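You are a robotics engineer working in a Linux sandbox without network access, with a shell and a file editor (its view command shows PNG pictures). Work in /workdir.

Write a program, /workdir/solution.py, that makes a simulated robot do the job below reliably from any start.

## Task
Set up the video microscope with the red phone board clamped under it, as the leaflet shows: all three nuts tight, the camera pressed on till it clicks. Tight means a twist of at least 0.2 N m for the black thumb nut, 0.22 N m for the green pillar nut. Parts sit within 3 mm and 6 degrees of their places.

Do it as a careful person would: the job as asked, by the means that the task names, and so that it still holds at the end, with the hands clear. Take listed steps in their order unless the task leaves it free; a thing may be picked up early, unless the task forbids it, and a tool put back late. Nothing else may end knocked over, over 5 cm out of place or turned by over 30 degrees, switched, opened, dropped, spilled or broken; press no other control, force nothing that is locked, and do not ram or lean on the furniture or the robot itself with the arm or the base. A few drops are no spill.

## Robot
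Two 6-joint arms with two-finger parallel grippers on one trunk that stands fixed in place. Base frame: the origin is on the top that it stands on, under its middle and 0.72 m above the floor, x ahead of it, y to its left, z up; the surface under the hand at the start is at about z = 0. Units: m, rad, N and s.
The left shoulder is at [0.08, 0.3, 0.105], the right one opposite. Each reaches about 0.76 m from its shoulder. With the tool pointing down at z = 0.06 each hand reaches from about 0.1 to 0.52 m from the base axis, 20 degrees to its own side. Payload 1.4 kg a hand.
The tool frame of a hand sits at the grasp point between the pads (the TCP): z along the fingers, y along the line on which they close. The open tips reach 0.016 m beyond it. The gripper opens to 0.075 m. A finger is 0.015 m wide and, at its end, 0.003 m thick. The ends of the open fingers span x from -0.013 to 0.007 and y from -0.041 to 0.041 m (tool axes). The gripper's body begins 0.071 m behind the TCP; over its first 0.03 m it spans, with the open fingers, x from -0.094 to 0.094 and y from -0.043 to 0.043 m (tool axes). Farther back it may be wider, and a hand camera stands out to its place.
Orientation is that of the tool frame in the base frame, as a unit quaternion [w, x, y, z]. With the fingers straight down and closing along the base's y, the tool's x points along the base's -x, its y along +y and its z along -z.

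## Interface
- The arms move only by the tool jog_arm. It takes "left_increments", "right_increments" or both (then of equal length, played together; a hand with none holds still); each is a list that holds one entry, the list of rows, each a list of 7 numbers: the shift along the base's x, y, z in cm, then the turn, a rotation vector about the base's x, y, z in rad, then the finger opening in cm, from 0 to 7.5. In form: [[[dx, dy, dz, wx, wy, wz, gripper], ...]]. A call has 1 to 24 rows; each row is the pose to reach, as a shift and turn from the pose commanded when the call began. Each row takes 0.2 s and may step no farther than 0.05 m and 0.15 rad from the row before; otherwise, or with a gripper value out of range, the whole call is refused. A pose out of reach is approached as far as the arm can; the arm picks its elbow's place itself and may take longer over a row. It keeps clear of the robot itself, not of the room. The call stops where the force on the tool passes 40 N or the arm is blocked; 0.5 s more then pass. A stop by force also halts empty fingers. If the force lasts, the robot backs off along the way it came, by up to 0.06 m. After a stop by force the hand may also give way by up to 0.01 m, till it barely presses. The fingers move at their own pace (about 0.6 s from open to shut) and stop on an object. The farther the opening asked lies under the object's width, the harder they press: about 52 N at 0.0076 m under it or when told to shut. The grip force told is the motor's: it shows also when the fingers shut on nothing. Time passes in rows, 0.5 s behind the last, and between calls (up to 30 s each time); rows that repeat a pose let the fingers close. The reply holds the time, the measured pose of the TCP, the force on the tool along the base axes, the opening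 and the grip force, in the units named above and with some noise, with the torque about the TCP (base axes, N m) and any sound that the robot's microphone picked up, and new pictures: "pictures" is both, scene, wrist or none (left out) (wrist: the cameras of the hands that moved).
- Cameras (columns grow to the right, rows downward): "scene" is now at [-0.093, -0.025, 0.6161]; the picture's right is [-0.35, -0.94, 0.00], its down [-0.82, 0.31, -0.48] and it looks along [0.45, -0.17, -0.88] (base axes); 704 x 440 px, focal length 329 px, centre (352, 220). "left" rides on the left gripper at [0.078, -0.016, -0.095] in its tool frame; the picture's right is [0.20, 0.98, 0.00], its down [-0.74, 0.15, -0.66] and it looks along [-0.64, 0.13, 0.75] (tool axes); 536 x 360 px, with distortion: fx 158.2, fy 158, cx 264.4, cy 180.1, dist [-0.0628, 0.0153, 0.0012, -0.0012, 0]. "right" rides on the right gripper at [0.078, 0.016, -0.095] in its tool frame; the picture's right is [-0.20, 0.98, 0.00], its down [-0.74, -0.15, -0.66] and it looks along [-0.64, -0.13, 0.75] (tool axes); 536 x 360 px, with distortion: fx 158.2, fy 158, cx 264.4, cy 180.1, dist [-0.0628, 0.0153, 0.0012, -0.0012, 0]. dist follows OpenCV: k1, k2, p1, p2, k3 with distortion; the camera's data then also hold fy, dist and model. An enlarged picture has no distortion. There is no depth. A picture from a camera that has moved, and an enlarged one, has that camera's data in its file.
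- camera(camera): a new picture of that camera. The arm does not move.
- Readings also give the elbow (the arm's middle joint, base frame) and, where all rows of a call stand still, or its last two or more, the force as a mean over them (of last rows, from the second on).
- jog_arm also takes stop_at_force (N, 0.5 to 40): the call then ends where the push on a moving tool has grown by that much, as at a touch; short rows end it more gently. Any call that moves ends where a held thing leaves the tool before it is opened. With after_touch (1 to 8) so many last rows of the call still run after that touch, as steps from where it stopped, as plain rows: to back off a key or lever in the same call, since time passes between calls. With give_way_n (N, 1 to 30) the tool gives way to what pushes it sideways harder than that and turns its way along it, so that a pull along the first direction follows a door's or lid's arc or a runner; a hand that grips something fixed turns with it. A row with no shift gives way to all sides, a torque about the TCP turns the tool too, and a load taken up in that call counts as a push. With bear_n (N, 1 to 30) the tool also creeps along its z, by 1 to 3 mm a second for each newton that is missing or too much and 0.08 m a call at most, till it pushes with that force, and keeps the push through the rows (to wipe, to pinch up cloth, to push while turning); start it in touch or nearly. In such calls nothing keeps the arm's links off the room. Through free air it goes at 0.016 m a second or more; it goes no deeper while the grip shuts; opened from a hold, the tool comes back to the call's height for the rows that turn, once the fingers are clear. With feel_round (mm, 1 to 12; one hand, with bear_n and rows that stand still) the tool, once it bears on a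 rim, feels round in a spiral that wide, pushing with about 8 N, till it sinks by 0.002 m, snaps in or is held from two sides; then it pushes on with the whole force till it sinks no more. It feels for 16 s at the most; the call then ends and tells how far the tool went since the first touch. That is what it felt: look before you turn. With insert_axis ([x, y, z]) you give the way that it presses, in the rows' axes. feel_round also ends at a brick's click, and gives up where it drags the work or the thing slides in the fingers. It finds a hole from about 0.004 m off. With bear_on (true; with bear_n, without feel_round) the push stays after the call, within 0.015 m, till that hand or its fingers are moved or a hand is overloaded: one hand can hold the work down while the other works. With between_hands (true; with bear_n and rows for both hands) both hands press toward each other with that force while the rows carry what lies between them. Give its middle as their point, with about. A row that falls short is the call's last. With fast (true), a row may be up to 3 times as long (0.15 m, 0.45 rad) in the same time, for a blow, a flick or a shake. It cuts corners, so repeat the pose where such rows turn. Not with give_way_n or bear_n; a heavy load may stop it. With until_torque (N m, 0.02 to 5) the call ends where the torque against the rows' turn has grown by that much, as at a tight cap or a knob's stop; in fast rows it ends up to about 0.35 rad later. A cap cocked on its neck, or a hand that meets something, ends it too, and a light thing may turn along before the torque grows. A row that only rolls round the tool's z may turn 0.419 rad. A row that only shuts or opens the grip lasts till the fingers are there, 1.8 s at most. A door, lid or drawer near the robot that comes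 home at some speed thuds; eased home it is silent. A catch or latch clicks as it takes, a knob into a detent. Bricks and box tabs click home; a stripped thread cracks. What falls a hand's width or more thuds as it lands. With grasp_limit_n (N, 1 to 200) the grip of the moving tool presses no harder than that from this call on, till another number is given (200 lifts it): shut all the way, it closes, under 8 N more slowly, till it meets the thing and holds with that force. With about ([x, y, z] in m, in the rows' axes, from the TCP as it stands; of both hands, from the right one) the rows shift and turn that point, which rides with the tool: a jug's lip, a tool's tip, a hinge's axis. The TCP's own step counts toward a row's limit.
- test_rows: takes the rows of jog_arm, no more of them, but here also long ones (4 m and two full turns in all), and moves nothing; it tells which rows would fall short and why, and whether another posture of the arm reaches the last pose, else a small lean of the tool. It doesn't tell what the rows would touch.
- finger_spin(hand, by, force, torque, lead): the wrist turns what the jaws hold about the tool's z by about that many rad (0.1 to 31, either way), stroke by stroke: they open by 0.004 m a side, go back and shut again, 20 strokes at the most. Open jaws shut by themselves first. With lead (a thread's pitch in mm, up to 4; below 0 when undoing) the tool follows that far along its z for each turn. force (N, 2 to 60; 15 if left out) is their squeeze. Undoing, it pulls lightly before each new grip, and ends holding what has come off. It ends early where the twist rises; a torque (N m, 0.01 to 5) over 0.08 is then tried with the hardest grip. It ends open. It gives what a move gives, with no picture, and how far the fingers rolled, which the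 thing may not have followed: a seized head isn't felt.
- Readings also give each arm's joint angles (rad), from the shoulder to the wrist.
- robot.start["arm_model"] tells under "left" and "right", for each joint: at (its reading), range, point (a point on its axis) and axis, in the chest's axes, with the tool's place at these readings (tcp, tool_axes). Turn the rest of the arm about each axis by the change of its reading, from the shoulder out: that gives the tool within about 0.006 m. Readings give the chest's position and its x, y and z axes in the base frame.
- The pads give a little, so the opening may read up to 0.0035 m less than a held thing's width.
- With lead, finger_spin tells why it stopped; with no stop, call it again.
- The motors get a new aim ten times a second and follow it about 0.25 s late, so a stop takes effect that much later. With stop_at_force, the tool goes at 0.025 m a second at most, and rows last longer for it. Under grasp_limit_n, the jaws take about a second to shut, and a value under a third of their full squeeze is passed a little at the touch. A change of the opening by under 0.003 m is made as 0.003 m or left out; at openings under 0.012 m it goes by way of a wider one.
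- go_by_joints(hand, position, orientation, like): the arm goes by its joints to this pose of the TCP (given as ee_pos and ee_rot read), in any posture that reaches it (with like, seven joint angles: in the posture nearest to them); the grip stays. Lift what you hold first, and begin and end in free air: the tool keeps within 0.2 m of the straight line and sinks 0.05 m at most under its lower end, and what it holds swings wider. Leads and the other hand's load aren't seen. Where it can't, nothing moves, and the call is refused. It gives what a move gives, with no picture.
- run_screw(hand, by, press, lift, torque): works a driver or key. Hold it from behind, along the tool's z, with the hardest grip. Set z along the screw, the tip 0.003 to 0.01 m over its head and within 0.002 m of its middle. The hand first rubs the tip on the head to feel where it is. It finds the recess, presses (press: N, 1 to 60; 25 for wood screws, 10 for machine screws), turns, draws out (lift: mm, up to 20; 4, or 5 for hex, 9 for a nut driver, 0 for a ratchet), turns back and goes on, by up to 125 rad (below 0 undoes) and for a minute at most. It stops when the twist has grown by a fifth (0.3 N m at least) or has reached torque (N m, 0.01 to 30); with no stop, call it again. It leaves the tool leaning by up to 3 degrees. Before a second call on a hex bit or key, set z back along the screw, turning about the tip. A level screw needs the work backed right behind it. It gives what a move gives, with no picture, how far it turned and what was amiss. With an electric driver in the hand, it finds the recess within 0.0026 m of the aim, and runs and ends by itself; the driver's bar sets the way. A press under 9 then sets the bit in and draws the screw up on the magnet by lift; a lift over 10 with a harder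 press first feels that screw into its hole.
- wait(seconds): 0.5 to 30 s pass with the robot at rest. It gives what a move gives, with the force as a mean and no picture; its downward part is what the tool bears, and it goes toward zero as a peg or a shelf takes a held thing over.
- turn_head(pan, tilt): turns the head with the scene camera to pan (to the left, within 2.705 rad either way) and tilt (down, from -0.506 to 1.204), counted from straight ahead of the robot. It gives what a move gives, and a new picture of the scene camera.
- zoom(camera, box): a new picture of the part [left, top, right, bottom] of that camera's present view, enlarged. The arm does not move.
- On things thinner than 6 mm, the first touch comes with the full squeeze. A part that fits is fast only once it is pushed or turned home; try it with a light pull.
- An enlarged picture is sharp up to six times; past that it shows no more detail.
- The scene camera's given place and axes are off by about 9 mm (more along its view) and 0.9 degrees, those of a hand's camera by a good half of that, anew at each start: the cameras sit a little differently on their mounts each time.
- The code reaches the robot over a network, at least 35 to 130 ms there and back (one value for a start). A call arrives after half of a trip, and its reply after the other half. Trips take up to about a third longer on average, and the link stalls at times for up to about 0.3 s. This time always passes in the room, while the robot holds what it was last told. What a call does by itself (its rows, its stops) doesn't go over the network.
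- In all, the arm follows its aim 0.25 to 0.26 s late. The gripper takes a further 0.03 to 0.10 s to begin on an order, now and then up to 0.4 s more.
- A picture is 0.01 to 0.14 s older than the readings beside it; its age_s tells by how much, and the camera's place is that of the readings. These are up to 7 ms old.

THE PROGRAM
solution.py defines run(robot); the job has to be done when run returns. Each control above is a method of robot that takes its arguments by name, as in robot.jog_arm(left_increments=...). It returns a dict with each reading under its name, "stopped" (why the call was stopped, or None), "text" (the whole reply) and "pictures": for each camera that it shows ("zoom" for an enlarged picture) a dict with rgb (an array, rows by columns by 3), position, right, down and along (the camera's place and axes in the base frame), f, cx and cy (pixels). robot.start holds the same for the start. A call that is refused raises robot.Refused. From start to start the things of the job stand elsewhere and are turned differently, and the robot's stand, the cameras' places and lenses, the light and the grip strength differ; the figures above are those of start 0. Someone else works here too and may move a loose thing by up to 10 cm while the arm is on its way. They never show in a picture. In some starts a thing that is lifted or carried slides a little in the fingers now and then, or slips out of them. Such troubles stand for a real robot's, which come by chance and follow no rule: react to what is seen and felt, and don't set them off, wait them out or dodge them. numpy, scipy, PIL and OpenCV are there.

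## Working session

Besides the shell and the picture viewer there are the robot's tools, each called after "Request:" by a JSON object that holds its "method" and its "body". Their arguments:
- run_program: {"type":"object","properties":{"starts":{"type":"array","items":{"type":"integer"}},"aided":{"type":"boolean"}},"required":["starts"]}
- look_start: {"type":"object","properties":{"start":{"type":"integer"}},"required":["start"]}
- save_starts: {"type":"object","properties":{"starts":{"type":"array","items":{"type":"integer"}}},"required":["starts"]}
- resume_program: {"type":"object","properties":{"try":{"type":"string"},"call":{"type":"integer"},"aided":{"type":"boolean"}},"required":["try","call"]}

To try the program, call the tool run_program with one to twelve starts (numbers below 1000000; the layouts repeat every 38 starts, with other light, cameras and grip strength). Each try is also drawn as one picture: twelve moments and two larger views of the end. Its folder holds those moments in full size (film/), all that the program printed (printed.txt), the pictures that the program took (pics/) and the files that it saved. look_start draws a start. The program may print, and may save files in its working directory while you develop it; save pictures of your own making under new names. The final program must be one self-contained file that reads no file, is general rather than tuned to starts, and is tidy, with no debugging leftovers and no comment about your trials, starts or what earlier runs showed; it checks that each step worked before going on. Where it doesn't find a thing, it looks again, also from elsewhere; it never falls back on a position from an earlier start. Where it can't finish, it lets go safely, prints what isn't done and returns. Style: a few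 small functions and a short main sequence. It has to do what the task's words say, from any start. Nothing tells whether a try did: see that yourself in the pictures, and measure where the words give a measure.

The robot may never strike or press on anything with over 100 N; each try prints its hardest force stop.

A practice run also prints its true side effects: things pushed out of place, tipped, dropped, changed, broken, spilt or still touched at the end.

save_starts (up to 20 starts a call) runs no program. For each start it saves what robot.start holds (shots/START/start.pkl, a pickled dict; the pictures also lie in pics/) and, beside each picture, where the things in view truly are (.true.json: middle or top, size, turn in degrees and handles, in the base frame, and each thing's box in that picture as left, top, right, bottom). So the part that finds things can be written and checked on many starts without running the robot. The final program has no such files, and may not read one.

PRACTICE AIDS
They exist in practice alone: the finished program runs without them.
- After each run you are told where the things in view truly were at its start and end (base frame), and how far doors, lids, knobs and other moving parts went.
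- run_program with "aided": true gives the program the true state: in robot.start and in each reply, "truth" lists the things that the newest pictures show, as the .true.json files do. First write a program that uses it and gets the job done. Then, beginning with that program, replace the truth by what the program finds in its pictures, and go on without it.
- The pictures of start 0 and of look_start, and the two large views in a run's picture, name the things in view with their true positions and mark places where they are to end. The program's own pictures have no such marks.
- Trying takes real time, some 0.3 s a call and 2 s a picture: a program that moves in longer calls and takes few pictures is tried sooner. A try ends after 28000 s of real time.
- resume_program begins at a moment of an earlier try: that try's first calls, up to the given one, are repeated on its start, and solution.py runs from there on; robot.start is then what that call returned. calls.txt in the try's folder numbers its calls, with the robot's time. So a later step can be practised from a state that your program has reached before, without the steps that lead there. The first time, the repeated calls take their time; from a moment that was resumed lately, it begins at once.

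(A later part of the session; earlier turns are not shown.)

```bash
cd /workdir; cat dev/src/85_skills.py dev/src/90_main.py
```

```text
# ---------------------------------------------------------------- picking and placing

THREAD = 6.5                                      # how high over its seat a nut meets the thread
NUDGED = spread((12, 12, 0.3), (0.003, 0.003, 0.2))


def in_hand(part, slide, across=0.4):
    """The doubt about a held part that may have slid that far between the fingers, mostly downward."""
    carry, down = lever(part.local[:3, 3]), np.r_[part.parent.T[2, :3] * (slide, 0, slide), 0, 0, 0]
    return carry @ (spread((across * slide, 0.1, across * slide), (0.004, 0.025 * slide, 0.004)) + np.outer(down, down)) @ carry.T


def over(part, goal, height):
    """The tool's pose that holds the part that high over its goal."""
    T = lifted(goal, height)
    return part.parent.eased(T @ inv(part.local), T[:3, 3]) if height > part.seat.snug + 4 else T @ inv(part.local)


def look_at_held(bench, part, camera, marks=(), points=None):
    return bench.look(camera, [*marks, part], in_hand(part, 8.0, 0.6), points)


def take_hold(plan):
    """Shuts the fingers on the part, which centres it between them."""
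    part, arm = plan.part, plan.arm
    arm.grip(0, plan.pinch.squeeze)
    if abs(arm.width + 1.5 - plan.pinch.width) > 3.5 + 10 * abs(plan.skew):
        raise Trouble(f'the fingers did not shut on the {part.name}')
    x, _, z, _, pitch, _ = gap(pose(), inv(part.T @ plan.approach) @ arm.T)
    part.put(arm, arm.T @ inv(plan.grasp @ pose((x, 0, z), ry(pitch))), spread(0, 0))
    part.loosen(in_hand(part, 0.5, 1.2 + 15 * abs(plan.skew)))
    arm.held, arm.held_width, arm.clicked = part, arm.width, False


def fetch(bench, plan):
    """Goes to the part, makes sure of it from close by, and takes hold of it."""
    part, arm = plan.part, plan.arm
    part.local = part.local @ plan.pick_turn
    part.origin = part.T
    bench.travel(arm, ik(arm.hand, backed(part.T @ plan.approach, STANDOFF)), plan.opening)
    for distance in (14, 0):
        part.loosen(spread((1, 1, 0), (0, 0, 0.02)))
        part.found = bool(bench.look(arm.camera, [part], NUDGED))
        if not part.found or norm(gap(part.origin @ plan.grasp, part.T @ plan.grasp)[:3]) > 12:
            raise Trouble(f'the {part.name} is not where it was')
        arm.settle(backed(part.T @ plan.approach, distance), np.array([1.5, 1.5, 0.8]) + distance)
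    part.origin = part.T
    take_hold(plan)


def lift(bench, plan):
    """Raises the held part clear of the table, or of its guide, and looks how it hangs."""
    part, arm = plan.part, plan.arm
    rise = part.seat.entry + 14 - part.miss[2] if part.near_seat else STANDOFF + part.rest - part.T[2, 3]
    while rise > 0 and arm.solve(lifted(arm.aimed, rise)) is None:
        rise -= 2
    arm.line(lifted(arm.aimed, max(rise, 0)), 8.0)
    part.loosen(in_hand(part, 0.6))
    for camera in (arm.camera, bench.head):
        look_at_held(bench, part, camera)


def watch(bench, plan):
    """Looks at the held part and what it is to go on, from the hand and from the head."""
    part, arm, stand = plan.part, plan.arm, bench.stand
    stand.loosen(spread((0.1, 0.1, 0), (0, 0, 0.001)))
    if not (bench.look(arm.camera, [stand], NUDGED / 4) or bench.look(bench.head, [stand], NUDGED)):
        stand.found = False
        raise Trouble('the stand is not where it was')
    spot = part.seat.T[:3, 3] + UP * part.seat.entry
    marks = [t for t in bench.things if t is stand or t.seated and t.shape.distance(apply(inv(t.T), spot[None]))[0] < 45]
    near = np.r_[part.corners, spot + np.array([(x, y, -min(spot[2] - 10, 45)) for x in (-20, 20) for y in (-20, 20)])]
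    part.loosen(in_hand(part, 0.5))
    for camera in (arm.camera, bench.head):
        look_at_held(bench, part, camera, marks, near)


def allow_for_slide(bench, plan):
    """Makes sure that the hand has room at the seat with the part as it now hangs."""
    actual = replace(plan, grasp=inv(plan.part.local))
    if norm(gap(plan.grasp, actual.grasp) * (1, 1, 1, 50, 50, 50)) > 6:
        cost, plan.drop = seat_cost(bench, actual, plan.goal)
        if cost == np.inf:
            raise Trouble(f'the {plan.part.name} has slid too far in the fingers')


def carry(bench, plan):
    """Brings the held part close over its seat."""
    part, arm, entry = plan.part, plan.arm, plan.part.seat.entry
    allow_for_slide(bench, plan)
    stops = [ik(arm.hand, over(part, plan.goal, entry + rise)) for rise in (26, 20, 14, 8)]
    stops = [q for q in stops if q is not None and arm.nimble(q)]
    if not stops:
        raise Trouble(f'the {part.name} cannot be held over its place')
    bench.travel(arm, stops[0])
    watch(bench, plan)
    allow_for_slide(bench, plan)
    arm.settle(over(part, plan.goal, entry + 6), 1.5)
    watch(bench, plan)


def wiggle(bench, plan, T, size, depth, hopping=False):
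    """Rubs the held part round about the tool pose T, pressing lightly so that it drops into its guide, and lets it sink."""
    arm, axis, path = plan.arm, pose(apply(T, plan.part.local[:3, 3])), []
    way, twist = bench.chance.uniform(0, 2 * PI), (0.015 if size > 2 else 0.04) * (plan.part.symmetry < ROUND)
    for k in range(18):
        reach = size * math.sin(1.26 * k) * (not hopping)
        shift = pose(reach * rz(way + 0.29 * k)[:, 0] - 1.5 * UP, rz(twist * math.sin(0.9 * k)))
        hop = hopping * size / 400 * bench.chance.choice((-1, 1), 6) * bench.chance.uniform(0.6, 1.3, 6)
        path.append(arm.pushing(axis @ shift @ inv(axis) @ T, axis[:3, 3], 0.7) + hop)
    arm.send(arm.along(T, 2.5) + path + arm.along(lifted(T, -depth), 1.6, start=lifted(T, -3)))


def resting_height(plan):
    """How high over its seat the part is when the hand can take it no lower."""
    part, seat = plan.part, plan.part.seat
    tips = apply(inv(part.local), fingers(round(plan.arm.width)).corners)[:, 2].min()
    return THREAD if seat.twist else 3.0 if seat.click else max(plan.drop, -tips)


def enter(bench, plan):
    """Gets the part into its guide. Where it catches, it is raised and tried again close by."""
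    part, arm, level = plan.part, plan.arm, plan.part.seat.snug
    for attempt in range(20):
        goal = pose(0.6 * math.sqrt(attempt) * rz(2.4 * attempt)[:, 0]) @ plan.goal
        arm.settle(over(part, goal, level + 4), np.array([1.2, 1.2, 2.0]))
        end = min(resting_height(plan), level)
        wiggle(bench, plan, over(part, goal, level), 4.0, min(7, level - end + 4), (attempt + (part.symmetry == ROUND)) % 2)
        if part.miss[2] < max(level - 3.2, end + 1.5 + attempt / 20):
            return
        arm.line(lifted(arm.T, level + 6 - part.miss[2]), 4.0)
        if part.seat.twist and part.miss[2] < level - 1.5:
            return arm.relax()
        if attempt % 3 == 1:
            watch(bench, plan)
    raise Trouble(f'the {part.name} does not go onto its guide')


def slide(bench, plan):
    """Follows the guide down. Where the part sticks, it is rocked and held more loosely."""
    part, arm, stuck = plan.part, plan.arm, 0
    while (way := part.miss[2] - resting_height(plan)) > 1.8 and stuck < 4:
        before = part.miss[2]
        arm.line(lifted(arm.T, -min(way + 3, 10)), 2.0)
        if before - part.miss[2] < min(way - 1.8, 4):
            stuck += 1
            if part.seat.let_go and part.symmetry > 1:
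                arm.grip(0, 4)
            wiggle(bench, plan, arm.T, 1.0, 4)
    if way > max(part.seat.let_go - plan.drop, 4):
        raise Trouble(f'the {part.name} does not go down')
    plan.drop = max(part.miss[2], 0) * bool(part.seat.let_go)


def screw_down(plan):
    """Turns a nut clockwise, stroke by stroke, till three strokes running have ended against its twist."""
    part, arm, goal, tight = plan.part, plan.arm, plan.goal, 0
    shares = np.linspace(0, 1, int(plan.sweep / 0.13) + 2)
    arc = [ik(arm.hand, lifted(goal, 0.5 - 2 * share) @ pose(R=rz(-plan.sweep * share)) @ plan.grasp) for share in shares]
    for _ in range(int(2.5 * THREAD * 2 * PI / plan.sweep)):
        arm.opening = plan.pinch.width + 9
        reached = np.argmin([norm(q - arm.q) for q in arc])
        arm.send([arm.target, *joint_steps(arm.hand, arm.q, arc[reached], 10.0, 0.1)[1:-1], *arc[reached::-1]])
        arm.opening = 0
        try:
            arm.send([arm.target, *arc[1:]], until_torque=part.seat.twist + 0.1)
            tight = 0
        except Stopped as stop:
            tight = tight + 1 if 'torque' in str(stop) else 0
        part.put(arm, lifted(goal, THREAD / 2), spread(1.0, 0.01))
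        if tight == 3:
            part.loose = False
            return
    raise Trouble(f'the {part.name} does not come tight')


def press_on(plan):
    """Pushes the part straight down, harder and harder, till it clicks."""
    part, arm = plan.part, plan.arm
    for force in range(4, 39, 2):
        T = over(part, plan.goal, part.miss[2])
        arm.send(joint_steps(arm.hand, arm.target, arm.pushing(T, part.middle, force), 8.0, 0.05)[1:])
        if arm.clicked:
            return
    raise Trouble(f'the {part.name} does not click')


def let_go(plan, host):
    """Opens the fingers and draws them back."""
    part, arm = plan.part, plan.arm
    arm.relax()
    arm.held = None
    part.attach(host)
    part.loose &= not (part.seat.click and arm.clicked)
    arm.grip(plan.pinch.width + 8)
    arm.line(backed(arm.aimed, STANDOFF), 8.0)


def touchdown(bench, plan):
    """The tool's pose at which the part as it now hangs meets the table at its stopover, level if that can be done."""
    part, goal = plan.part, plan.stopover @ plan.seat_turn
    level = pick_cost(bench, replace(plan, grasp=inv(part.local), skew=0), goal, [part]) < np.inf
    tool = goal @ (inv(part.local) if level else plan.grasp)
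    return lifted(tool, goal[2, 3] - apply(tool @ part.local, part.shape.corners)[:, 2].min())


def set_down(bench, plan):
    """Carries the held part to its stopover and leaves it there."""
    part, arm = plan.part, plan.arm
    bench.travel(arm, ik(arm.hand, lifted(touchdown(bench, plan), STANDOFF)))
    look_at_held(bench, part, arm.camera)
    tool = touchdown(bench, plan)
    arm.settle(lifted(tool, 6), 2.5)
    arm.line(lifted(tool, -4), 2.0)
    part.rest = plan.stopover[2, 3]
    let_go(plan, None)
    part.put(None, pose((*part.T[:2, 3], part.rest), rz(yaw_of(part.T))), spread((2, 2, 0.1), (0.001, 0.001, 0.04)))


def vantages(bench, arm, point):
    """Leaves the hand where it is, then takes it out of the way, then to other places from which it sees the point."""
    yield
    bench.park(arm)
    yield
    for q in outlooks(bench, arm, point)[:9:4]:
        bench.travel(arm, q)
        yield


def check(bench, plan):
    """Looks whether the part sits on its seat, from elsewhere too if it does not show at once or seems to be off."""
    part, seat, doubts = plan.part, plan.part.seat, 0
    slack = spread((2, 2, 1 + max(plan.drop / 2, min(seat.entry, 25) / 3)), 0.05)
    for _ in vantages(bench, plan.arm, apply(plan.goal, part.shape.middle)):
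        part.put(seat.host, plan.goal, spread((0.7, 0.7, 1.2), 0.02))
        part.found = any([part in bench.look(camera, [seat.host, part], slack) for camera in (plan.arm.camera, bench.head)])
        miss = gap(plan.goal, part.T)
        home = part.found and norm(miss[:3]) < 2.5 and norm(miss[3:]) < 0.08
        doubts += part.found and not home
        if home or doubts == 2:
            break
    part.loose |= bool(seat.twist) and not home
    part.seated = home and not part.loose


def tamp(bench, plan):
    """Rubs a flat part that rides on its guides into them, with the shut fingertips."""
    part, arm = plan.part, plan.arm
    for _ in range(4):
        miss = gap(plan.goal, part.T)
        if not part.found or not 1 < norm(miss * (1.2, 1.2, 0.5, 30, 30, 50)) < 9:
            return
        touch = lifted(plan.grasp, plan.pinch.high + 0.8 - plan.pinch.low)
        bench.travel(arm, ik(arm.hand, backed(part.T @ touch, STANDOFF)), 0.0)
        bench.look(arm.camera, [bench.stand, part])
        arm.settle(lifted(part.T @ touch, 4), 1.5)
        arm.line(lifted(part.T @ touch, -3), 2.0)
        part.attach(arm)
        wiggle(bench, plan, lifted(plan.goal @ touch, -2), 4.5, 3)
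        arm.line(lifted(arm.T, 6), 2.0)
        arm.line(backed(arm.aimed, STANDOFF), 8.0)
        check(bench, plan)
# ---------------------------------------------------------------- the job

def deliver(bench, plan):
    """Brings the held part to its seat, fastens it and lets go."""
    part = plan.part
    if not (part.loose and part.engaged):
        lift(bench, plan)
        carry(bench, plan)
        enter(bench, plan)
        slide(bench, plan)
    if part.seat.twist:
        screw_down(plan)
    if part.seat.click:
        press_on(plan)
    let_go(plan, part.seat.host)
    check(bench, plan)
    if part.shape in (CRADLE, BOARD):
        tamp(bench, plan)


def advance(bench, part):
    """Takes the part to its seat or, if it lies badly for that, it or another to a handier place."""
    for thing in (bench.stand, *bench.parts):
        if not thing.found and (thing.mapped or thing in (bench.stand, part) or part.shape is BRACKET):
            find_again(bench, thing)
    bench.plan = plan = choose(bench, part)
    fetch(bench, plan)
    if plan.stopover is None:
        deliver(bench, plan)
    else:
        lift(bench, plan)
        set_down(bench, plan)


def withdraw(bench, arm):
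    """Raises an empty hand over the loose things, as far as there is room."""
    path, room = [], min(bench.clearance(arm, [arm.q], arm.width)[0], 10) - 1
    for rise in np.arange(10, 125 - arm.T[2, 3], 10):
        q = arm.solve(lifted(arm.aimed, rise))
        if q is None or bench.clearance(arm, [q], arm.width)[0] < room:
            break
        path.append(q)
    arm.send(path)


def recover(bench, plan):
    """Frees the hand after something went wrong."""
    part, arm = plan.part, plan.arm
    if arm.held and part.engaged and plan.stopover is None:
        plan.drop = max(part.miss[2], 0)
        let_go(plan, part.seat.host)
        check(bench, plan)
    elif arm.held:
        lift(bench, plan)
        spots = [part.origin] if part.shape is BOARD else free_spots(bench, part)
        set_down(bench, min((setting_down(bench, [plan], T) for T in spots), key=lambda way: way.cost))
    else:
        if arm.width < plan.pinch.width + 6:
            arm.grip(plan.opening)
        if part.near_seat and plan.stopover is None:
            check(bench, plan)
        elif not part.found:
            withdraw(bench, arm)


def install(bench, part):
    """Brings one part to its seat, beginning anew whenever something goes wrong."""
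    unfinished = None
    for _ in range(14):
        try:
            if unfinished:
                recover(bench, unfinished)
            bench.plan = unfinished = None
            if not part.seated:
                advance(bench, part)
        except Trouble as trouble:
            print(f'{trouble}; trying again')
            unfinished = bench.plan
            if unfinished:
                unfinished.part.failed.append(unfinished)
        if part.seated and not unfinished:
            return
    raise Hopeless(f'the {part.name} could not be put in its place')


def finish(bench):
    """Lays down what is still held and takes both hands clear."""
    for arm in bench.arms:
        try:
            if arm.held:
                recover(bench, bench.plan)
            bench.park(arm)
        except Trouble as trouble:
            print(f'The {arm.hand} hand is not clear: {trouble}')


def run(robot):
    bench = Bench(robot)
    add_kit(bench)
    try:
        for arm in bench.arms:
            rise(arm)
        survey_table(bench)
        if not bench.stand.found:
            find_again(bench, bench.stand)
        calibrate(bench)
        for part in bench.parts:
            install(bench, part)
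    except (Trouble, Hopeless) as trouble:
        print(f'Stopped: {trouble}. Not in place:', ', '.join(part.name for part in bench.parts if not part.seated))
    finish(bench)
```

```bash
cd /workdir; cat dev/exp/dbg.py dev/exp/main1.py dev/go.py dev/plans.sh dev/ed.py; ls dev dev/exp; df -h /workdir | tail -1
```

```text
# ---- development instrumentation
import re, pickle, time, base64, zlib, traceback, sys
np.set_printoptions(precision=2,suppress=True,linewidth=200)
class D: fits=[]; calls=0; log=open('dbg.txt','w'); n=0; pics=True; truth={}; t=0; bench=None; last=None
def L(*a): D.log.write(f'[{D.calls} {D.t:.0f}s] '+' '.join(map(str,a))+'\n'); D.log.flush()
class Spy:
    def __init__(s,r): s.__dict__['r']=r
    def __getattr__(s,k):
        f=getattr(s.r,k)
        if not callable(f) or k=='Refused': return f
        def g(**kw):
            o=f(**kw); D.calls+=1; D.t=o.get('time',D.t)
            if k!='zoom': D.last=o
            for t in o.get('truth',[]):
                c=1000*np.array(t['centre']); old=D.truth.setdefault(t['name'],[])
                if old and min(norm(c-u) for u in old)>12 and not any(a.held and key_of(a.held)==TRUTH.get(t['name'],[0])[0] for a in (D.bench.arms if D.bench else [])): L('MOVED',t['name'],c.round(),t['foot_top_z'])
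                if not old or min(norm(c-u) for u in old)>12: old.append(c)
            if k!='zoom':
                odd=[l for l in o['text'].split('\n') if l.strip() and not re.match(r'(left|right)_(ee_pos|ee_rot|ft_force|torque|width|grasp_force|joint angles|elbow|mean force)|chest|head|time|stops so far|truth|taken|(left|right) joints allow',l)]
                if odd: L('TEXT',k,odd)
            return o
        return g
def overlay(view,items,others=()):
    im=np.clip(view.rgb,0,255).astype('u1')[:,:,::-1].copy()
    for k,(shape,T) in enumerate(items):
        e=Edges(view,shape,T,[it for j,it in enumerate(items) if j!=k]+list(others))
        if len(e.local)==0: continue
        px,off,w=e.peaks(T,5); good=(w*np.exp(-0.5*(off/1.3)**2)).max(1)>0.3
        for u,g in zip(px,good): cv2.circle(im,(int(round(u[0])),int(round(u[1]))),1,(0,255,0) if g else (0,0,255),-1)
    return im
def fmt(g): return '('+' '.join(f'{v:.1f}' for v in g[:3])+' | '+' '.join(f'{math.degrees(v):.1f}' for v in g[3:])+')'
_locate=locate
def locate(view,shape,T,cov,others):
    f=_locate(view,shape,T,cov,others); D.fits.append((f,T,cov,others)); del D.fits[:-2]; return f
_see=Bench.see
_learn=Bench.learn
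def learn(self,camera,thing,fit): D.used=fit; return _learn(self,camera,thing,fit)
Bench.learn=learn
def see(self,view,camera,thing,*a,**k):
    D.fits=[]; D.used=None
    ok=_see(self,view,camera,thing,*a,**k); far=len(D.fits)>1 and D.used is D.fits[1][0]; f,T,cov,others=D.fits[far]; D.n+=1
    if far: L(f'FAR #{D.n}',camera.name[0],thing.name,f'{D.fits[0][0].score:.2f}/{D.fits[0][0].count} -> {f.score:.2f}/{f.count}',fmt(gap(T,f.T)))
    L(f'see#{D.n} {camera.name[0]} {thing.name}: {"ok" if ok else "NO"} sc {f.score:.2f} n {f.count} moved',fmt(gap(T,f.T)),'sd',fmt(np.sqrt(np.diag(cov))),f'px/mm {view.scale(thing.middle):.1f}')
    if ok and camera.name and thing.name!='fingers' and view.rgb.shape[1]<1000:
        nm=lambda sh: next((k for k,v in SHAPES.items() if v is sh),None) or ('fingers',sh.solids[0].corners[:,1].min()*2-6,1.5)
        with open('obs.pkl','ab') as fo: pickle.dump(dict(n=D.n,name=thing.name,shape=nm(thing.shape),cam=camera.name,jpg=cv2.imencode('.jpg',np.clip(view.rgb,0,255).astype('u1'),[1,95])[1],f=view.f,centre=view.centre,C=view.T,T=f.T,cov=cov,others=[(nm(sh),U) for sh,U in others]),fo)
    if D.pics:
        im=overlay(view,[(thing.shape,f.T)],others); cv2.putText(im,f'{D.n} {thing.name} {f.score:.2f}',(4,16),0,0.55,(255,0,255),2); cv2.imwrite(f's{D.n:04d}.jpg',im,[1,85])
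    return ok
Bench.see=see
_find=Survey.find
def find(self,*a,**k):
    m,f=_find(self,*a,**k); L(f'  find merit {m:.2f}',f.T[:3,3].round() if f else None); return m,f
Survey.find=find
TRUTH={'teal board cradle':('cradle',90,(0,0)),'red phone board':('board',90,(0,0)),'gold board clamp':('clamp',-90,(0,-0.5)),'black thumb nut':('thumb',0,(0,0)),'green pillar nut':('green',0,(0,0)),
'thick silver washer':('washer',0,(0,0)),'long black spacer':('long',0,(0,0)),'short orange spacer':('orange',0,(0,0)),'white ring lamp':('lamp',90,(-48.5,0)),'grey focus arm':('focus',90,(-47,0)),
'black monitor bracket':('bracket',90,(0,-64)),'black zoom lens':('lens',0,(0,0)),'blue microscope camera':('camera',0,(0,0)),'small white monitor':('monitor',90,(0,0))}
def truth_pose(t):
    n,dy,m=TRUTH[t['name']]; R=rz(math.radians(t['yaw']+dy)); p=1000*np.array(t['centre'],float); p[2]=1000*t['foot_top_z'][0]
    return n,pose(p-R@[m[0],m[1],0],R)
def key_of(p): return next((k for k in ('holder','cradle','board','clamp','thumb','green','washer','long','orange','lamp','focus','bracket','lens','camera','monitor') if k in p.name),'')
def compare(bench,things):
    tr=[truth_pose(t) for t in bench.robot.camera(camera='scene').get('truth',[]) if t['name'] in TRUTH]
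    for p in things:
        c=[T for n,T in tr if n==key_of(p)]
        if c:
            T=min(c,key=lambda T:norm(T[:3,3]-p.T[:3,3])); e=gap(T,p.T); s=2*PI/p.symmetry; e[5]=(yaw_of(p.T)-yaw_of(T)+s/2)%s-s/2; e[3:5]=0
            L('TRUTH',p.name,'at',T[:3,3].round(),'err',fmt(e))
SHAPES={k:v for k,v in globals().items() if isinstance(v,Shape)}
def save(name,state):
    import io
    class P(pickle.Pickler):
        def persistent_id(s,o):
            if isinstance(o,Spy): return 'robot'
            if isinstance(o,Shape): return next((k for k,v in SHAPES.items() if v is o),'STAND')
            if isinstance(o,dict) and hasattr(o.get('rgb'),'shape'): return ('lens',{k:(v if k!='rgb' else v.shape) for k,v in o.items()})
            if isinstance(o,Survey): return ('none',)
            if isinstance(o,Clutter): return ('clutter',o.height.astype('u1'))
            if type(o).__module__==Bench.__module__ and False: return None
            if isinstance(o,type) and o.__module__==Bench.__module__: return ('class',o.__name__)
    f=io.BytesIO(); P(f,2).dump(state); open(f'ck_{name}_{D.calls}.z','wb').write(zlib.compress(f.getvalue())); L('CHECKPOINT',name,D.calls)
def restore(robot,blob):
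    import io
    cache={}
    class U(pickle.Unpickler):
        def persistent_load(s,i):
            if i=='robot': return robot
            if isinstance(i,str): return SHAPES[i]
            if i[0]=='none': return None
            if i[0]=='class': return globals()[i[1]]
            if i[0]=='lens': return dict(i[1],rgb=np.zeros(i[1]['rgb'],'u1'))
            c=Clutter.__new__(Clutter); c.set_heights(i[1].astype(int)); return c
    bench,stand,parts=U(io.BytesIO(zlib.decompress(base64.b64decode(blob)))).load()
    class B:
        belief=Belief(); things=[]
        def add(s,t): s.things.append(t); return t
    b=B(); b.stand=b.add(Thing(b.belief,'stand',STAND)); bench.stand=stand
    for t in bench.things: t.__dict__.setdefault('seated',False)
    add_kit(b); bench.plan=None
    for a in bench.arms: a.foot=pose((60,300*SIDE[a.hand],0))
    for p,n in zip(parts,b.things[1:]):
        host=p.seat.host; p.pinches=n.pinches; p.failed=[]; p.seat=replace(n.seat,host=host)
        for k,v in n.__dict__.items(): p.__dict__.setdefault(k,v)
    bench.surveys=[]; keep=bench.clutter; Clutter.__init__=lambda s,_: s.set_heights(keep.height)
    return bench,stand,parts
def errs(bench):
    for a in bench.arms: L(a.hand,'joint err mrad',(a.errors[:6]*1000).round(),'sd',(1000*np.sqrt(np.diag(bench.belief.P)[a.slot][:6])).round(),'cam',a.camera.local[:3,3])
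    L('head',fmt(gap(np.eye(4),bench.head.local)))

_read=Arm.read
def read(s,r):
    _read(s,r); s.force=np.array(r.get(s.hand+'_mean force',r[s.hand+'_ft_force'])); s.torque=np.array(r[s.hand+'_torque']); s.squeeze=r[s.hand+'_grasp_force']
Arm.read=read
_settle=Arm.settle
def settle(self,T,*a,**k):
    n=D.calls; _settle(self,T,*a,**k); L('  settle',self.hand[0],D.calls-n,'calls, miss',fmt(gap(T,self.T)),'F',self.force,'sag',(1000*self.sag).round() if self.sag.any() else '')
Arm.settle=settle
_grip=Arm.grip
def grip(self,*a,**k):
    _grip(self,*a,**k); L('  grip',a,f'width {self.width:.1f} squeeze {self.squeeze}')
Arm.grip=grip
def plan_str(part,pl): return f"{pl.arm.hand} pinch {part.pinches.index(pl.pinch)} tilt {math.degrees(math.asin(-pl.grasp[2,0])):.0f}{'s%.0f'%math.degrees(pl.skew) if pl.skew else ''} drop {pl.drop:.0f} sweep {math.degrees(pl.sweep):.0f} cost {pl.cost:.1f}"
def snap(bench,name,pts,cam=None):
    v=(cam or bench.head).zoom(pts,15); cv2.imwrite(name+'.jpg',np.clip(v.rgb,0,255).astype('u1')[:,:,::-1])
_Survey=Survey.__init__; VIEWS=[]
def _init(s,camera,view,bodies):
    _Survey(s,camera,view,bodies); b=D.bench
    if b is None or not hasattr(b.robot,'camera'): return
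    VIEWS.append(dict(cam=camera.name,rgb=cv2.imencode('.jpg',np.clip(view.rgb,0,255).astype('u1')[:,:,::-1],[1,97])[1],f=view.f,centre=view.centre,T=view.told,q=[a.q for a in b.arms],truth=b.robot.camera(camera=camera.name).get('truth',[])))
    pickle.dump(VIEWS,open('views.pkl','wb'))
Survey.__init__=_init
L('WALL',time.strftime('%H:%M:%S'))
def off(plan):
    part=plan.part; e=gap(plan.goal,part.T); return fmt(e)
def _trace(name,method):
    f=globals()[name]
    def g(*a,**k):
        plan=next(x for x in a if isinstance(x,Plan)); arm=plan.arm; _s=getattr(arm,method); n=D.calls
        def send(*b,**kk):
            try: _s(*b,**kk)
            finally:
                if name!='screw_down' or arm.opening==0: L(f'    {name}: off',off(plan),'aim',gap(arm.T,arm.aimed)[:3].round(1),'F',arm.force,'T',arm.torque if name!='slide' else '',f'w {arm.width:.1f}')
        setattr(arm,method,send)
        try: r=f(*a,**k); L('  ',name.upper(),D.calls-n,f'drop {plan.drop:.0f}'); return r
        finally: delattr(arm,method)
    globals()[name]=g
_trace('slide','line'); _trace('screw_down','send'); _trace('press_on','send')
_wiggle=wiggle
def wiggle(bench,plan,T,size,depth,hopping=False):
    _wiggle(bench,plan,T,size,depth,hopping); L('WIGGLE' if size==4 else 'TAMP' if size>4 else 'ROCK',key_of(plan.part),'hop' if hopping else 'ros',off(plan),f'level {plan.part.seat.snug:.1f} rest {resting_height(plan):.1f} F',plan.arm.force)
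_choose=choose
def choose(bench,part):
    t=time.process_time(); plan=_choose(bench,part); part=plan.part; L('=====',part.name,plan_str(part,plan),'' if plan.stopover is None else f'STOPOVER {plan.stopover[:2,3]}','from',part.T[:3,3].round(),f'cpu {time.process_time()-t:.0f}'); return plan
_lift=lift
def lift(bench,plan): _lift(bench,plan); L('in hand',fmt(gap(inv(plan.grasp),plan.part.local)))
_find_again=find_again
def find_again(bench,thing):
    L('SEARCH',thing.name); n=len(VIEWS); _find_again(bench,thing); L('FOUND',thing.name,thing.T[:3,3].round(),'views',len(VIEWS)-n)
def truth_of(bench,part,cam):
    return [t for t in (bench.robot.camera(camera=cam).get('truth',[]) if TRUE else []) if TRUTH.get(t['name'],[0])[0]==key_of(part) and norm(1000*np.array(t['centre'])[:2]-part.middle[:2])<25]
_check=check
def check(bench,plan):
    part=plan.part; _check(bench,plan); L('RESULT',part.name,part.seated,off(plan),*[f"TRUE {(1000*np.array(t['foot_top_z'])).round()}" for t in truth_of(bench,part,plan.arm.hand)])
def print(*a):
    L('TROUBLE',*a,'in',[f.name for f in traceback.extract_tb(sys.exc_info()[2]) if f.name not in ('g','install','advance')]); D.troubles+=1
    if D.troubles>TROUBLES: raise RuntimeError('too many troubles')
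D.troubles=0; TRUE=True; TROUBLES=12; TODO=range(16)
def run(robot):
    robot=Spy(robot)
    try:
        if BLOB: bench,stand,parts=restore(robot,BLOB); D.calls=CALL; D.bench=bench
        else:
            D.bench=bench=Bench(robot); add_kit(bench); parts=bench.parts; stand=bench.stand
            for a in bench.arms: rise(a)
            survey_table(bench); L('MISSING',[t.name for t in bench.things if not t.found])
            if not stand.found: find_again(bench,stand)
            calibrate(bench); L('STAND',stand.T[:2,3].round(),round(math.degrees(yaw_of(stand.T))))
        for k,part in enumerate(parts):
            if part.seated or k not in TODO: continue
            save(str(k),(bench,stand,parts))
            try: install(bench,part)
            except Hopeless as t:
                L('TROUBLE',t)
                if k in (0,6,7,8,9,10) or any(a.held for a in bench.arms): raise
                L('SKIP',part.name)
        save('end',(bench,stand,parts)); finish(bench)
        L('DONE',f'cpu {time.process_time():.0f}',time.strftime('%H:%M:%S'))
    except Exception: L('FAILED',traceback.format_exc()); sys.stdout.write(traceback.format_exc()[-150:])
"""go.py MAIN 'python settings' [checkpoint file]"""
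import sys,base64,subprocess,re
t='BLOB=None\n'
if len(sys.argv)>3: t=f"BLOB={base64.b64encode(open(sys.argv[3],'rb').read())!r}\nCALL={re.findall(r'_(\d+)\.z',sys.argv[3])[0]}\n"
open('/tmp/cfg.py','w').write(t+sys.argv[2]+'\n')
open('/tmp/main.py','w').write(open(f'/workdir/dev/exp/{sys.argv[1]}.py').read().replace('exec(MAIN1)',open('/workdir/dev/exp/main1.py').read()))
subprocess.run(['python3','/workdir/dev/build.py','/workdir/dev/exp/dbg.py','/tmp/main.py','/tmp/cfg.py'])
#!/bin/bash
# plans.sh N... : dry runs, two at a time
cd /workdir; export OMP_NUM_THREADS=1
printf '%s\n' "$@" | xargs -P2 -I{} sh -c 'python3 dev/t_plan.py {} 2>&1 | tail -4 > /tmp/plan_{}.txt'
for n in "$@"; do cat /tmp/plan_$n.txt; done
def P(f): return f if '/' in f else next(__import__('glob').iglob('/workdir/dev/src/'+f+'*'))
def sub(f,a,b,new):
    f=P(f); s=open(f).read(); assert s.count(a)==1,(f,a,s.count(a)); i=s.index(a); j=s.index(b,i+1) if b else len(s); open(f,'w').write(s[:i]+new+s[j:])
def rep(f,a,b):
    f=P(f); s=open(f).read(); assert s.count(a)==1,(f,a,s.count(a)); open(f,'w').write(s.replace(a,b))
dev:
build.py
cache
ck.py
ed.py
exp
go.py
kin0.py
lib.py
log.sh
mock.py
mont.py
plans.sh
shapes_par.py
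src
stand_fit.pkl
stands.json
sum.py
t_find.py
t_fing.py
t_fing2.py
t_kin.py
t_parts.py
t_plan.py
t_refit.py
t_seat.py
t_stand.py
t_stands.py
t_why.py
truth.py
util.py
views.py

dev/exp:
arm0.py
dbg.py
e10.py
e12.py
e14.py
e19.py
e26.py
e28.py
e32.py
e34.py
e35.py
e37.py
e38.py
e39.py
main1.py
/dev/vda        252G  6.7G   75G   9% /
```

```bash
cd /workdir; for d in runs/03[5-9]_* runs/040_*; do [ -f $d/dbg.txt ] && grep -H -E "MOVED|slipped out|not where it was" $d/dbg.txt | cut -c1-150 | head -6; done | sed 's/runs.//; s/.dbg.txt//' | head -70; cat dev/t_plan.py dev/mock.py dev/ck.py dev/sum.py
```

```text
035_start1:[1 2s] MOVED gold board clamp [334. -21.   4.] [0.0, 0.008]
035_start1:[1 2s] MOVED black thumb nut [ 231. -180.    8.] [0.0, 0.015]
035_start10:[1 2s] MOVED gold board clamp [525. 274.   4.] [0.0, 0.008]
035_start10:[1 2s] MOVED black thumb nut [ 66. 108.   8.] [0.0, 0.015]
035_start2:[1 2s] MOVED gold board clamp [239. 147.   4.] [0.0, 0.008]
035_start2:[1 2s] MOVED black thumb nut [524. -39.   8.] [0.0, 0.015]
035_start3:[1 2s] MOVED gold board clamp [167.  38.   4.] [0.0, 0.008]
035_start3:[1 2s] MOVED black thumb nut [593. -90.   8.] [0.0, 0.015]
035_start4:[1 2s] MOVED gold board clamp [430. -34.   4.] [0.0, 0.008]
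035_start4:[1 2s] MOVED black thumb nut [401. 246.   8.] [0.0, 0.015]
035_start5:[1 2s] MOVED gold board clamp [268. 160.   4.] [0.0, 0.008]
035_start5:[1 2s] MOVED black thumb nut [  3. -78.   8.] [0.0, 0.015]
035_start6:[1 2s] MOVED gold board clamp [667.  79.   4.] [0.0, 0.008]
035_start6:[1 2s] MOVED black thumb nut [585. 113.   8.] [0.0, 0.015]
035_start7:[1 2s] MOVED gold board clamp [199. -27.   4.] [0.0, 0.008]
035_start7:[1 2s] MOVED black thumb nut [384. 190.   8.] [0.0, 0.015]
035_start8:[1 2s] MOVED gold board clamp [208. 109.   4.] [0.0, 0.008]
035_start8:[1 2s] MOVED black thumb nut [384. 230.   8.] [0.0, 0.015]
035_start9:[1 2s] MOVED gold board clamp [210.  62.   4.] [0.0, 0.008]
035_start9:[1 2s] MOVED black thumb nut [ 52. 103.   8.] [0.0, 0.015]
036_start0:[1 2s] MOVED gold board clamp [407. 166.   4.] [0.0, 0.008]
036_start0:[1 2s] MOVED black thumb nut [110. 125.   8.] [0.0, 0.015]
036_start0:[210 309s] MOVED gold board clamp [419. 107.   4.] [0.0, 0.008]
036_start0:[211 309s] TROUBLE the right gold clamp is not where it was; trying again in ['fetch']
036_start0:[723 1137s] MOVED long black spacer [360. -85.  44.] [0.016, 0.071]
036_start0:[826 1276s] MOVED short orange spacer [360. -85. 104.] [0.093, 0.114]
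036_start10:[1 2s] MOVED gold board clamp [525. 274.   4.] [0.0, 0.008]
036_start10:[1 2s] MOVED black thumb nut [ 66. 108.   8.] [0.0, 0.015]
036_start10:[110 162s] MOVED gold board clamp [254. 230.   4.] [0.0, 0.008]
036_start10:[111 162s] TROUBLE the left gold clamp is not where it was; trying again in ['fetch']
036_start10:[501 758s] TROUBLE the right thumb nut slipped out of the fingers; trying again in ['deliver', 'screw_down', 'send', 'send']
036_start10:[515 785s] TROUBLE the right thumb nut is not where it was; trying again in ['fetch']
036_start3:[1 2s] MOVED gold board clamp [167.  38.   4.] [0.0, 0.008]
036_start3:[1 2s] MOVED black thumb nut [593. -90.   8.] [0.0, 0.015]
036_start3:[280 360s] MOVED gold board clamp [354. 125.   4.] [0.0, 0.008]
036_start3:[329 420s] MOVED gold board clamp [277. -19.  26.] [0.022, 0.03]
036_start3:[690 985s] TROUBLE the right thumb nut is not where it was; trying again in ['fetch']
036_start3:[696 993s] TROUBLE the right thumb nut is not where it was; trying again in ['fetch']
036_start5:[1 2s] MOVED gold board clamp [268. 160.   4.] [0.0, 0.008]
036_start5:[1 2s] MOVED black thumb nut [  3. -78.   8.] [0.0, 0.015]
036_start5:[5 12s] MOVED red thumb nut [290. 245.   8.] [0.0, 0.015]
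036_start5:[177 245s] TROUBLE the left gold clamp is not where it was; trying again in ['fetch']
036_start5:[214 307s] MOVED gold board clamp [ 418. -109.    4.] [0.0, 0.008]
036_start5:[253 360s] TROUBLE the right gold clamp is not where it was; trying again in ['fetch']
036_start6:[1 2s] MOVED gold board clamp [667.  79.   4.] [0.0, 0.008]
036_start6:[1 2s] MOVED black thumb nut [585. 113.   8.] [0.0, 0.015]
036_start6:[464 729s] MOVED long black spacer [360. -85.  44.] [0.016, 0.071]
036_start6:[502 784s] MOVED white ring lamp [311. -85.  81.] [0.068, 0.094]
036_start6:[539 841s] MOVED short orange spacer [360. -85. 104.] [0.093, 0.114]
036_start6:[607 945s] MOVED black monitor bracket [ 161. -472.   12.] [0.0, 0.024]
036_start8:[1 2s] MOVED gold board clamp [208. 109.   4.] [0.0, 0.008]
036_start8:[1 2s] MOVED black thumb nut [384. 230.   8.] [0.0, 0.015]
036_start8:[129 238s] MOVED gold board clamp [253.  62.   4.] [0.0, 0.008]
036_start8:[130 238s] MOVED gold board clamp [266.  50.   4.] [0.0, 0.008]
036_start8:[130 238s] TROUBLE the left gold clamp is not where it was; trying again in ['fetch']
036_start8:[403 543s] MOVED black thumb nut [241. -42.  27.] [0.014, 0.039]
037_start11:[1 2s] MOVED gold board clamp [148.  21.   4.] [0.0, 0.008]
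037_start11:[1 2s] MOVED black thumb nut [431. 177.   8.] [0.0, 0.015]
037_start11:[295 396s] TROUBLE the left gold clamp is not where it was; trying again in ['fetch']
037_start11:[601 1180s] MOVED microscope base [303.   6. 108.] [0.0, 0.216]
037_start12:[1 2s] MOVED gold board clamp [556. 224.   4.] [0.0, 0.008]
037_start12:[1 2s] MOVED black thumb nut [119. 108.   8.] [0.0, 0.015]
037_start13:[1 2s] MOVED gold board clamp [486. 150.   4.] [0.0, 0.008]
037_start13:[1 2s] MOVED black thumb nut [199. 252.   8.] [0.0, 0.015]
037_start14:[1 2s] MOVED gold board clamp [144. 160.   4.] [0.0, 0.008]
037_start14:[1 2s] MOVED black thumb nut [424.   9.   8.] [0.0, 0.015]
037_start15:[1 2s] MOVED gold board clamp [122.  35.   4.] [0.0, 0.008]
037_start15:[1 2s] MOVED black thumb nut [402. 215.   8.] [0.0, 0.015]
037_start15:[422 745s] MOVED white collar [330. 505.   5.] [0.0, 0.009]
037_start16:[1 2s] MOVED gold board clamp [174. 455.   4.] [0.0, 0.008]
# offline kinematic dry run: t_plan.py N...  (views from runs/035_startN or the newest run of that start; cached in dev/cache)
import sys; ARGS=sys.argv[1:]; __name__='x'
exec(open('/workdir/dev/t_find.py').read())
def state(n):
    f=f'/workdir/dev/cache/{n}.z'
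    if not os.path.exists(f):
        b,parts,truth=offline(os.path.dirname(sorted(glob.glob(f'runs/*_start{n}/views.pkl'))[-1])); survey_table(b); del b.head.mosaic
        for p in parts:
            c=[T for k,T in truth if k==key_of(p)]
            if p.found and c:
                T=min(c,key=lambda T:norm(T[:3,3]-p.T[:3,3])); b.belief.observe(p.slope()[:2],np.eye(2)/2,(T[:2,3]-p.T[:2,3])/2)
        shift=np.zeros(3)
        import json
        for fn in glob.glob(f'/workdir/shots/{n}/pics/*.true.json'): truth+=[truth_pose(t) for t in json.load(open(fn))['things'] if t['name'] in TRUTH]
        for p in parts:
            c=[T for k,T in truth if k==key_of(p) and not any(q.found and key_of(q)==k and norm(q.T[:3,3]-T[:3,3])<35 for q in parts)]
            if not p.found and c: p.put(None,pose(shift)@c[0],spread(1,0.01)); p.found=p.mapped=True; mark(p,b.surveys)
        b.clutter=Clutter(b.surveys); b.robot=None
        for x in (*b.arms,b.head,*[a.camera for a in b.arms]): x.robot=None
        os.chdir('/tmp'); save('c',(b,b.stand,parts)); os.chdir('/workdir'); os.system(f'mv /tmp/ck_c_0.z {f}')
    r=Rob(); r.start=pickle.load(open('/workdir/shots/0/start.pkl','rb')); init=Clutter.__init__
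    b,_,parts=restore(r,base64.b64encode(open(f,'rb').read())); Clutter.__init__=init
    for a in b.arms: a.reading=a.aim=PARKED.copy(); a.errors[:]=0
    return b,parts
def dry():
    global screw_down,print,choose,check,tamp,wiggle
    def send(s,path,**k):
        for a,c in zip([s.target]+list(path),path):
            g=gap(fk(s.hand,a),fk(s.hand,c))
            if norm(g[:3])>50 or norm(g[3:])>0.15: OUT.append(f'!ROW({norm(g[:3]):.0f},{norm(g[3:]):.2f})')
        if len(path): s.reading=s.aim=path[-1]-s.offset
        D.rows+=len(path)+3; s.width=s.opening or s.width; s.clicked=True
    def grip(s,o,*a): s.opening=o; s.width=o or D.plan.pinch.width-1.5
    Arm.send,Arm.grip,Arm.settle=send,grip,_settle; Bench.look=lambda s,c,things,*a:things
    def screw_down(plan): plan.part.loose=False
    def print(*a): OUT.append('!'+str(a[0]).replace('; trying again','')[:60])
    _c=choose
    def choose(b,p):
        t=time.time(); D.plan=pl=_c(b,p); t=time.time()-t; q=pl.part
        OUT.append(('' if q is p else '+')+f"{key_of(q)[:4]} {pl.arm.hand[0]}{q.pinches.index(pl.pinch)}t{math.degrees(math.asin(-pl.grasp[2,0])):.0f}"+(f'k{math.degrees(pl.skew):.0f}' if pl.skew else '')+(f'd{pl.drop:.0f}' if pl.drop else '')+(f's{math.degrees(pl.sweep):.0f}' if 0<pl.sweep<1.2 else '')+(f' c{pl.cost:.1f}' if pl.cost>2.2 else '')+(' VIA' if pl.stopover is not None else '')+(f' [{t:.0f}s]' if t>25 else '')); return pl
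    def check(b,pl): p=pl.part; p.put(p.seat.host,pl.goal,spread(.3,.003)); p.seated=p.found=True
if ARGS:
    S=[(n,state(n)) for n in ARGS]; dry(); import builtins
    for n,(b,parts) in S:
        OUT=[]; t0=time.time(); D.rows=0
        for p in parts:
            try:
                if not p.found: OUT.append(key_of(p)+' unknown'); raise Trouble('')
                install(b,p)
            except (Trouble,Hopeless) as t: OUT.append('!!'+str(t)); p.put(p.seat.host,p.seat.T,spread(.3,.003)); p.seated=p.found=True; [setattr(a,'held',None) for a in b.arms]
        out=[o for k,o in enumerate(OUT) if o not in OUT[max(k-2,0):k]]
        builtins.print(n,b.stand.T[:2,3].round(),f'{math.degrees(yaw_of(b.stand.T)):.0f}deg {time.time()-t0:.0f}s rows {D.rows}:',', '.join(o for o in out if os.environ.get('ALL') or re.search(r'[!+[]|VIA| c|k-?\d|t-[3-9]|t70',o)),flush=True)
# offline bench from a saved start (no pictures used); stand from dev/stands.json
exec(open('/workdir/dev/truth.py').read())
NAMES={'teal cradle':'cradle','red phone board':'board','gold clamp':'clamp','thumb nut':'nut','long spacer':'long','ring lamp':'lamp','orange spacer':'short','focus arm':'focus','monitor bracket':'bracket','washer':'washer','green nut':'green','zoom lens':'lens','blue camera':'camera','monitor':'monitor','stand':'stand','monitor holder':'holder'}
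def short(p): return NAMES[p.name.replace('left ','').replace('right ','')]
class NoClutter:
    def distance(s,p): return np.full(len(p),100.)
class Rob: pass
def mock(n,standT):
    r=Rob(); r.start=pickle.load(open(f'/workdir/shots/{n}/start.pkl','rb')); b=Bench(r); b.clutter=NoClutter(); stand,parts=kit(b)
    for a in b.arms: a.reading=a.aim=PARKED.copy()
    T={}
    for f in glob.glob(f'/workdir/shots/{n}/pics/*.true.json'):
        for t in json.load(open(f))['things']:
            if t['name'] in TRUTH: T[t['name'],tuple(t['centre'])]=truth_pose(t)
    T=list(T.values()); stand.local=standT; stand.found=True
    for p in parts:
        for k,(nm,U) in enumerate(T):
            if nm==short(p): p.local=U; p.found=True; T.pop(k); break
    return b,stand,parts
exec(open('/workdir/dev/lib.py').read())
os.chdir('/tmp'); exec(open('/workdir/dev/exp/dbg.py').read()); os.chdir('/workdir')
class Rob: pass
def load_ck(f): return restore(Rob(),base64.b64encode(open(f,'rb').read()))
def load_obs(run):
    out=[]
    with open(run+'/obs.pkl','rb') as f:
        while True:
            try: o=pickle.load(f)
            except EOFError: break
            C=o['C']; o['view']=View(dict(rgb=cv2.imdecode(o['jpg'],1),f=o['f'],cx=o['centre'][0]+.5,cy=o['centre'][1]+.5,position=C[:3,3]/1000,right=C[:3,0],down=C[:3,1],along=C[:3,2]))
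            o['others']=[(SHAPES[n] if isinstance(n,str) else fingers(round(n[1]),n[2]),U) for n,U in o['others'] if isinstance(n,str) or 0<=n[1]<80]; out.append(o)
    return out
def big(view,items,others=(),up=2,gamma=1):
    im=cv2.resize(np.clip(255*(np.clip(view.rgb,0,255)/255)**gamma,0,255).astype('u1')[:,:,::-1],None,fx=up,fy=up,interpolation=cv2.INTER_CUBIC)
    for shape,T in items:
        e=Edges(view,shape,T,others)
        if not len(e.local): continue
        px,off,w=e.peaks(T,5); good=(w*np.exp(-0.5*(off/1.3)**2)).max(1)>0.3
        for u,g in zip((px+.5)*up-.5,good): cv2.circle(im,(int(round(u[0])),int(round(u[1]))),1,(0,255,0) if g else (0,0,255),-1)
    return im
"""sum.py [RUNNUMBER] [starts...] : compact summary of a batch"""
import sys,glob,re,os
n=sys.argv[1] if len(sys.argv)>1 else sorted(glob.glob('/workdir/runs/*_start*'))[-1].split('/')[-1][:3]
for d in sorted(glob.glob(f'/workdir/runs/{int(n):03d}_start*'),key=lambda d:int(d.split('start')[-1])):
    if sys.argv[2:] and d.split('start')[-1] not in sys.argv[2:]: continue
    if not os.path.exists(d+'/dbg.txt'): print(d,'no log'); continue
    out=[]; taps=0; t0=0
    short=lambda s:next((k for k in ('cradle','board','clamp','thumb','green','washer','long','orange','lamp','focus','bracket','lens','camera','monitor') if k in s),s)[:5]
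    for l in open(d+'/dbg.txt'):
        m=re.match(r'\[(\d+) (\d+)s\] +(.*)',l)
        if not m:
            if out and out[-1].startswith('FAILED'): out[-1]='FAILED '+l.strip()[:150] if l.strip() else out[-1]
            continue
        c,t,s=int(m[1]),int(m[2]),m[3]
        if s.startswith('====='):
            g=re.match(r'===== (.*) (left|right) pinch (\d+) tilt (\S+) drop (\d+) sweep (\d+) cost ([\d.]+) (\S*)',s)
            out.append(f"\n  {short(g[1])}@{c} {g[2][0]}{g[3]}t{g[4]}"+(f'd{g[5]}' if g[5]!='0' else '')+(' '+g[8][:4] if g[8] not in('','from') else '')); taps=0; t0=t
        elif s.startswith('WIGGLE'): taps+=1
        elif s.startswith(('TAMP','ROCK')): out.append(s[:4].lower())
        elif s.startswith('SLIDE') and float(s.split()[-1])>8: out.append('fell'+s.split()[-1])
        elif s.startswith('RESULT'):
            g=re.match(r'RESULT .* (True|False) \((\S+) (\S+) (\S+) \| (\S+) (\S+) (\S+)\)(.*)',s); ok=g[1]=='True'
            big=max(abs(float(g[k])) for k in (2,3,4))>1.2
            out.append(('ok' if ok else 'BAD')+(f' taps{taps}' if taps>1 else '')+(f' ({g[2]} {g[3]} {g[4]})' if big or not ok else '')+(g[8] if not ok else ''))
        elif s.startswith('TROUBLE'): out.append(f'!{c} '+s[8:].replace('; trying again','').replace("'",'')[:130])
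        elif s.startswith('FAR'): out.append('far'+s.split()[1]+s.split()[2]+s[s.index('('):s.index('|')]+')')
        elif s.startswith('MOVED') and t0 and ('board' not in s or 'phone' in s): out.append('moved:'+short(s))
        elif s.startswith('TEXT') and 'heard' in s and 'snap' not in s: out.append(f'heard{c}:'+re.search(r'heard:? *([^\']*)',s)[1][:20])
        elif s.startswith(('MISSING','STAND','SEARCH','FOUND','DONE','SKIP')) and s!='MISSING []': out.append(s[:70]+(f' {t}s' if s[0]=='D' else ''))
        elif s.startswith('FAILED'): out.append('FAILED')
    strip=lambda o:re.sub(r'^!\d+','',o)
    out=[o for k,o in enumerate(out) if o.startswith(('\n','ok','BAD')) or strip(o) not in map(strip,out[max(k-(12 if o.startswith('moved') else 2),0):k])]
    text=' '.join(out)
    text=re.sub(r'\n  (\w+)@\d+ (\S+) ok(?= *(\n|$))',r' |\1 \2',text)
    print(d.split('/')[-1],text)
```

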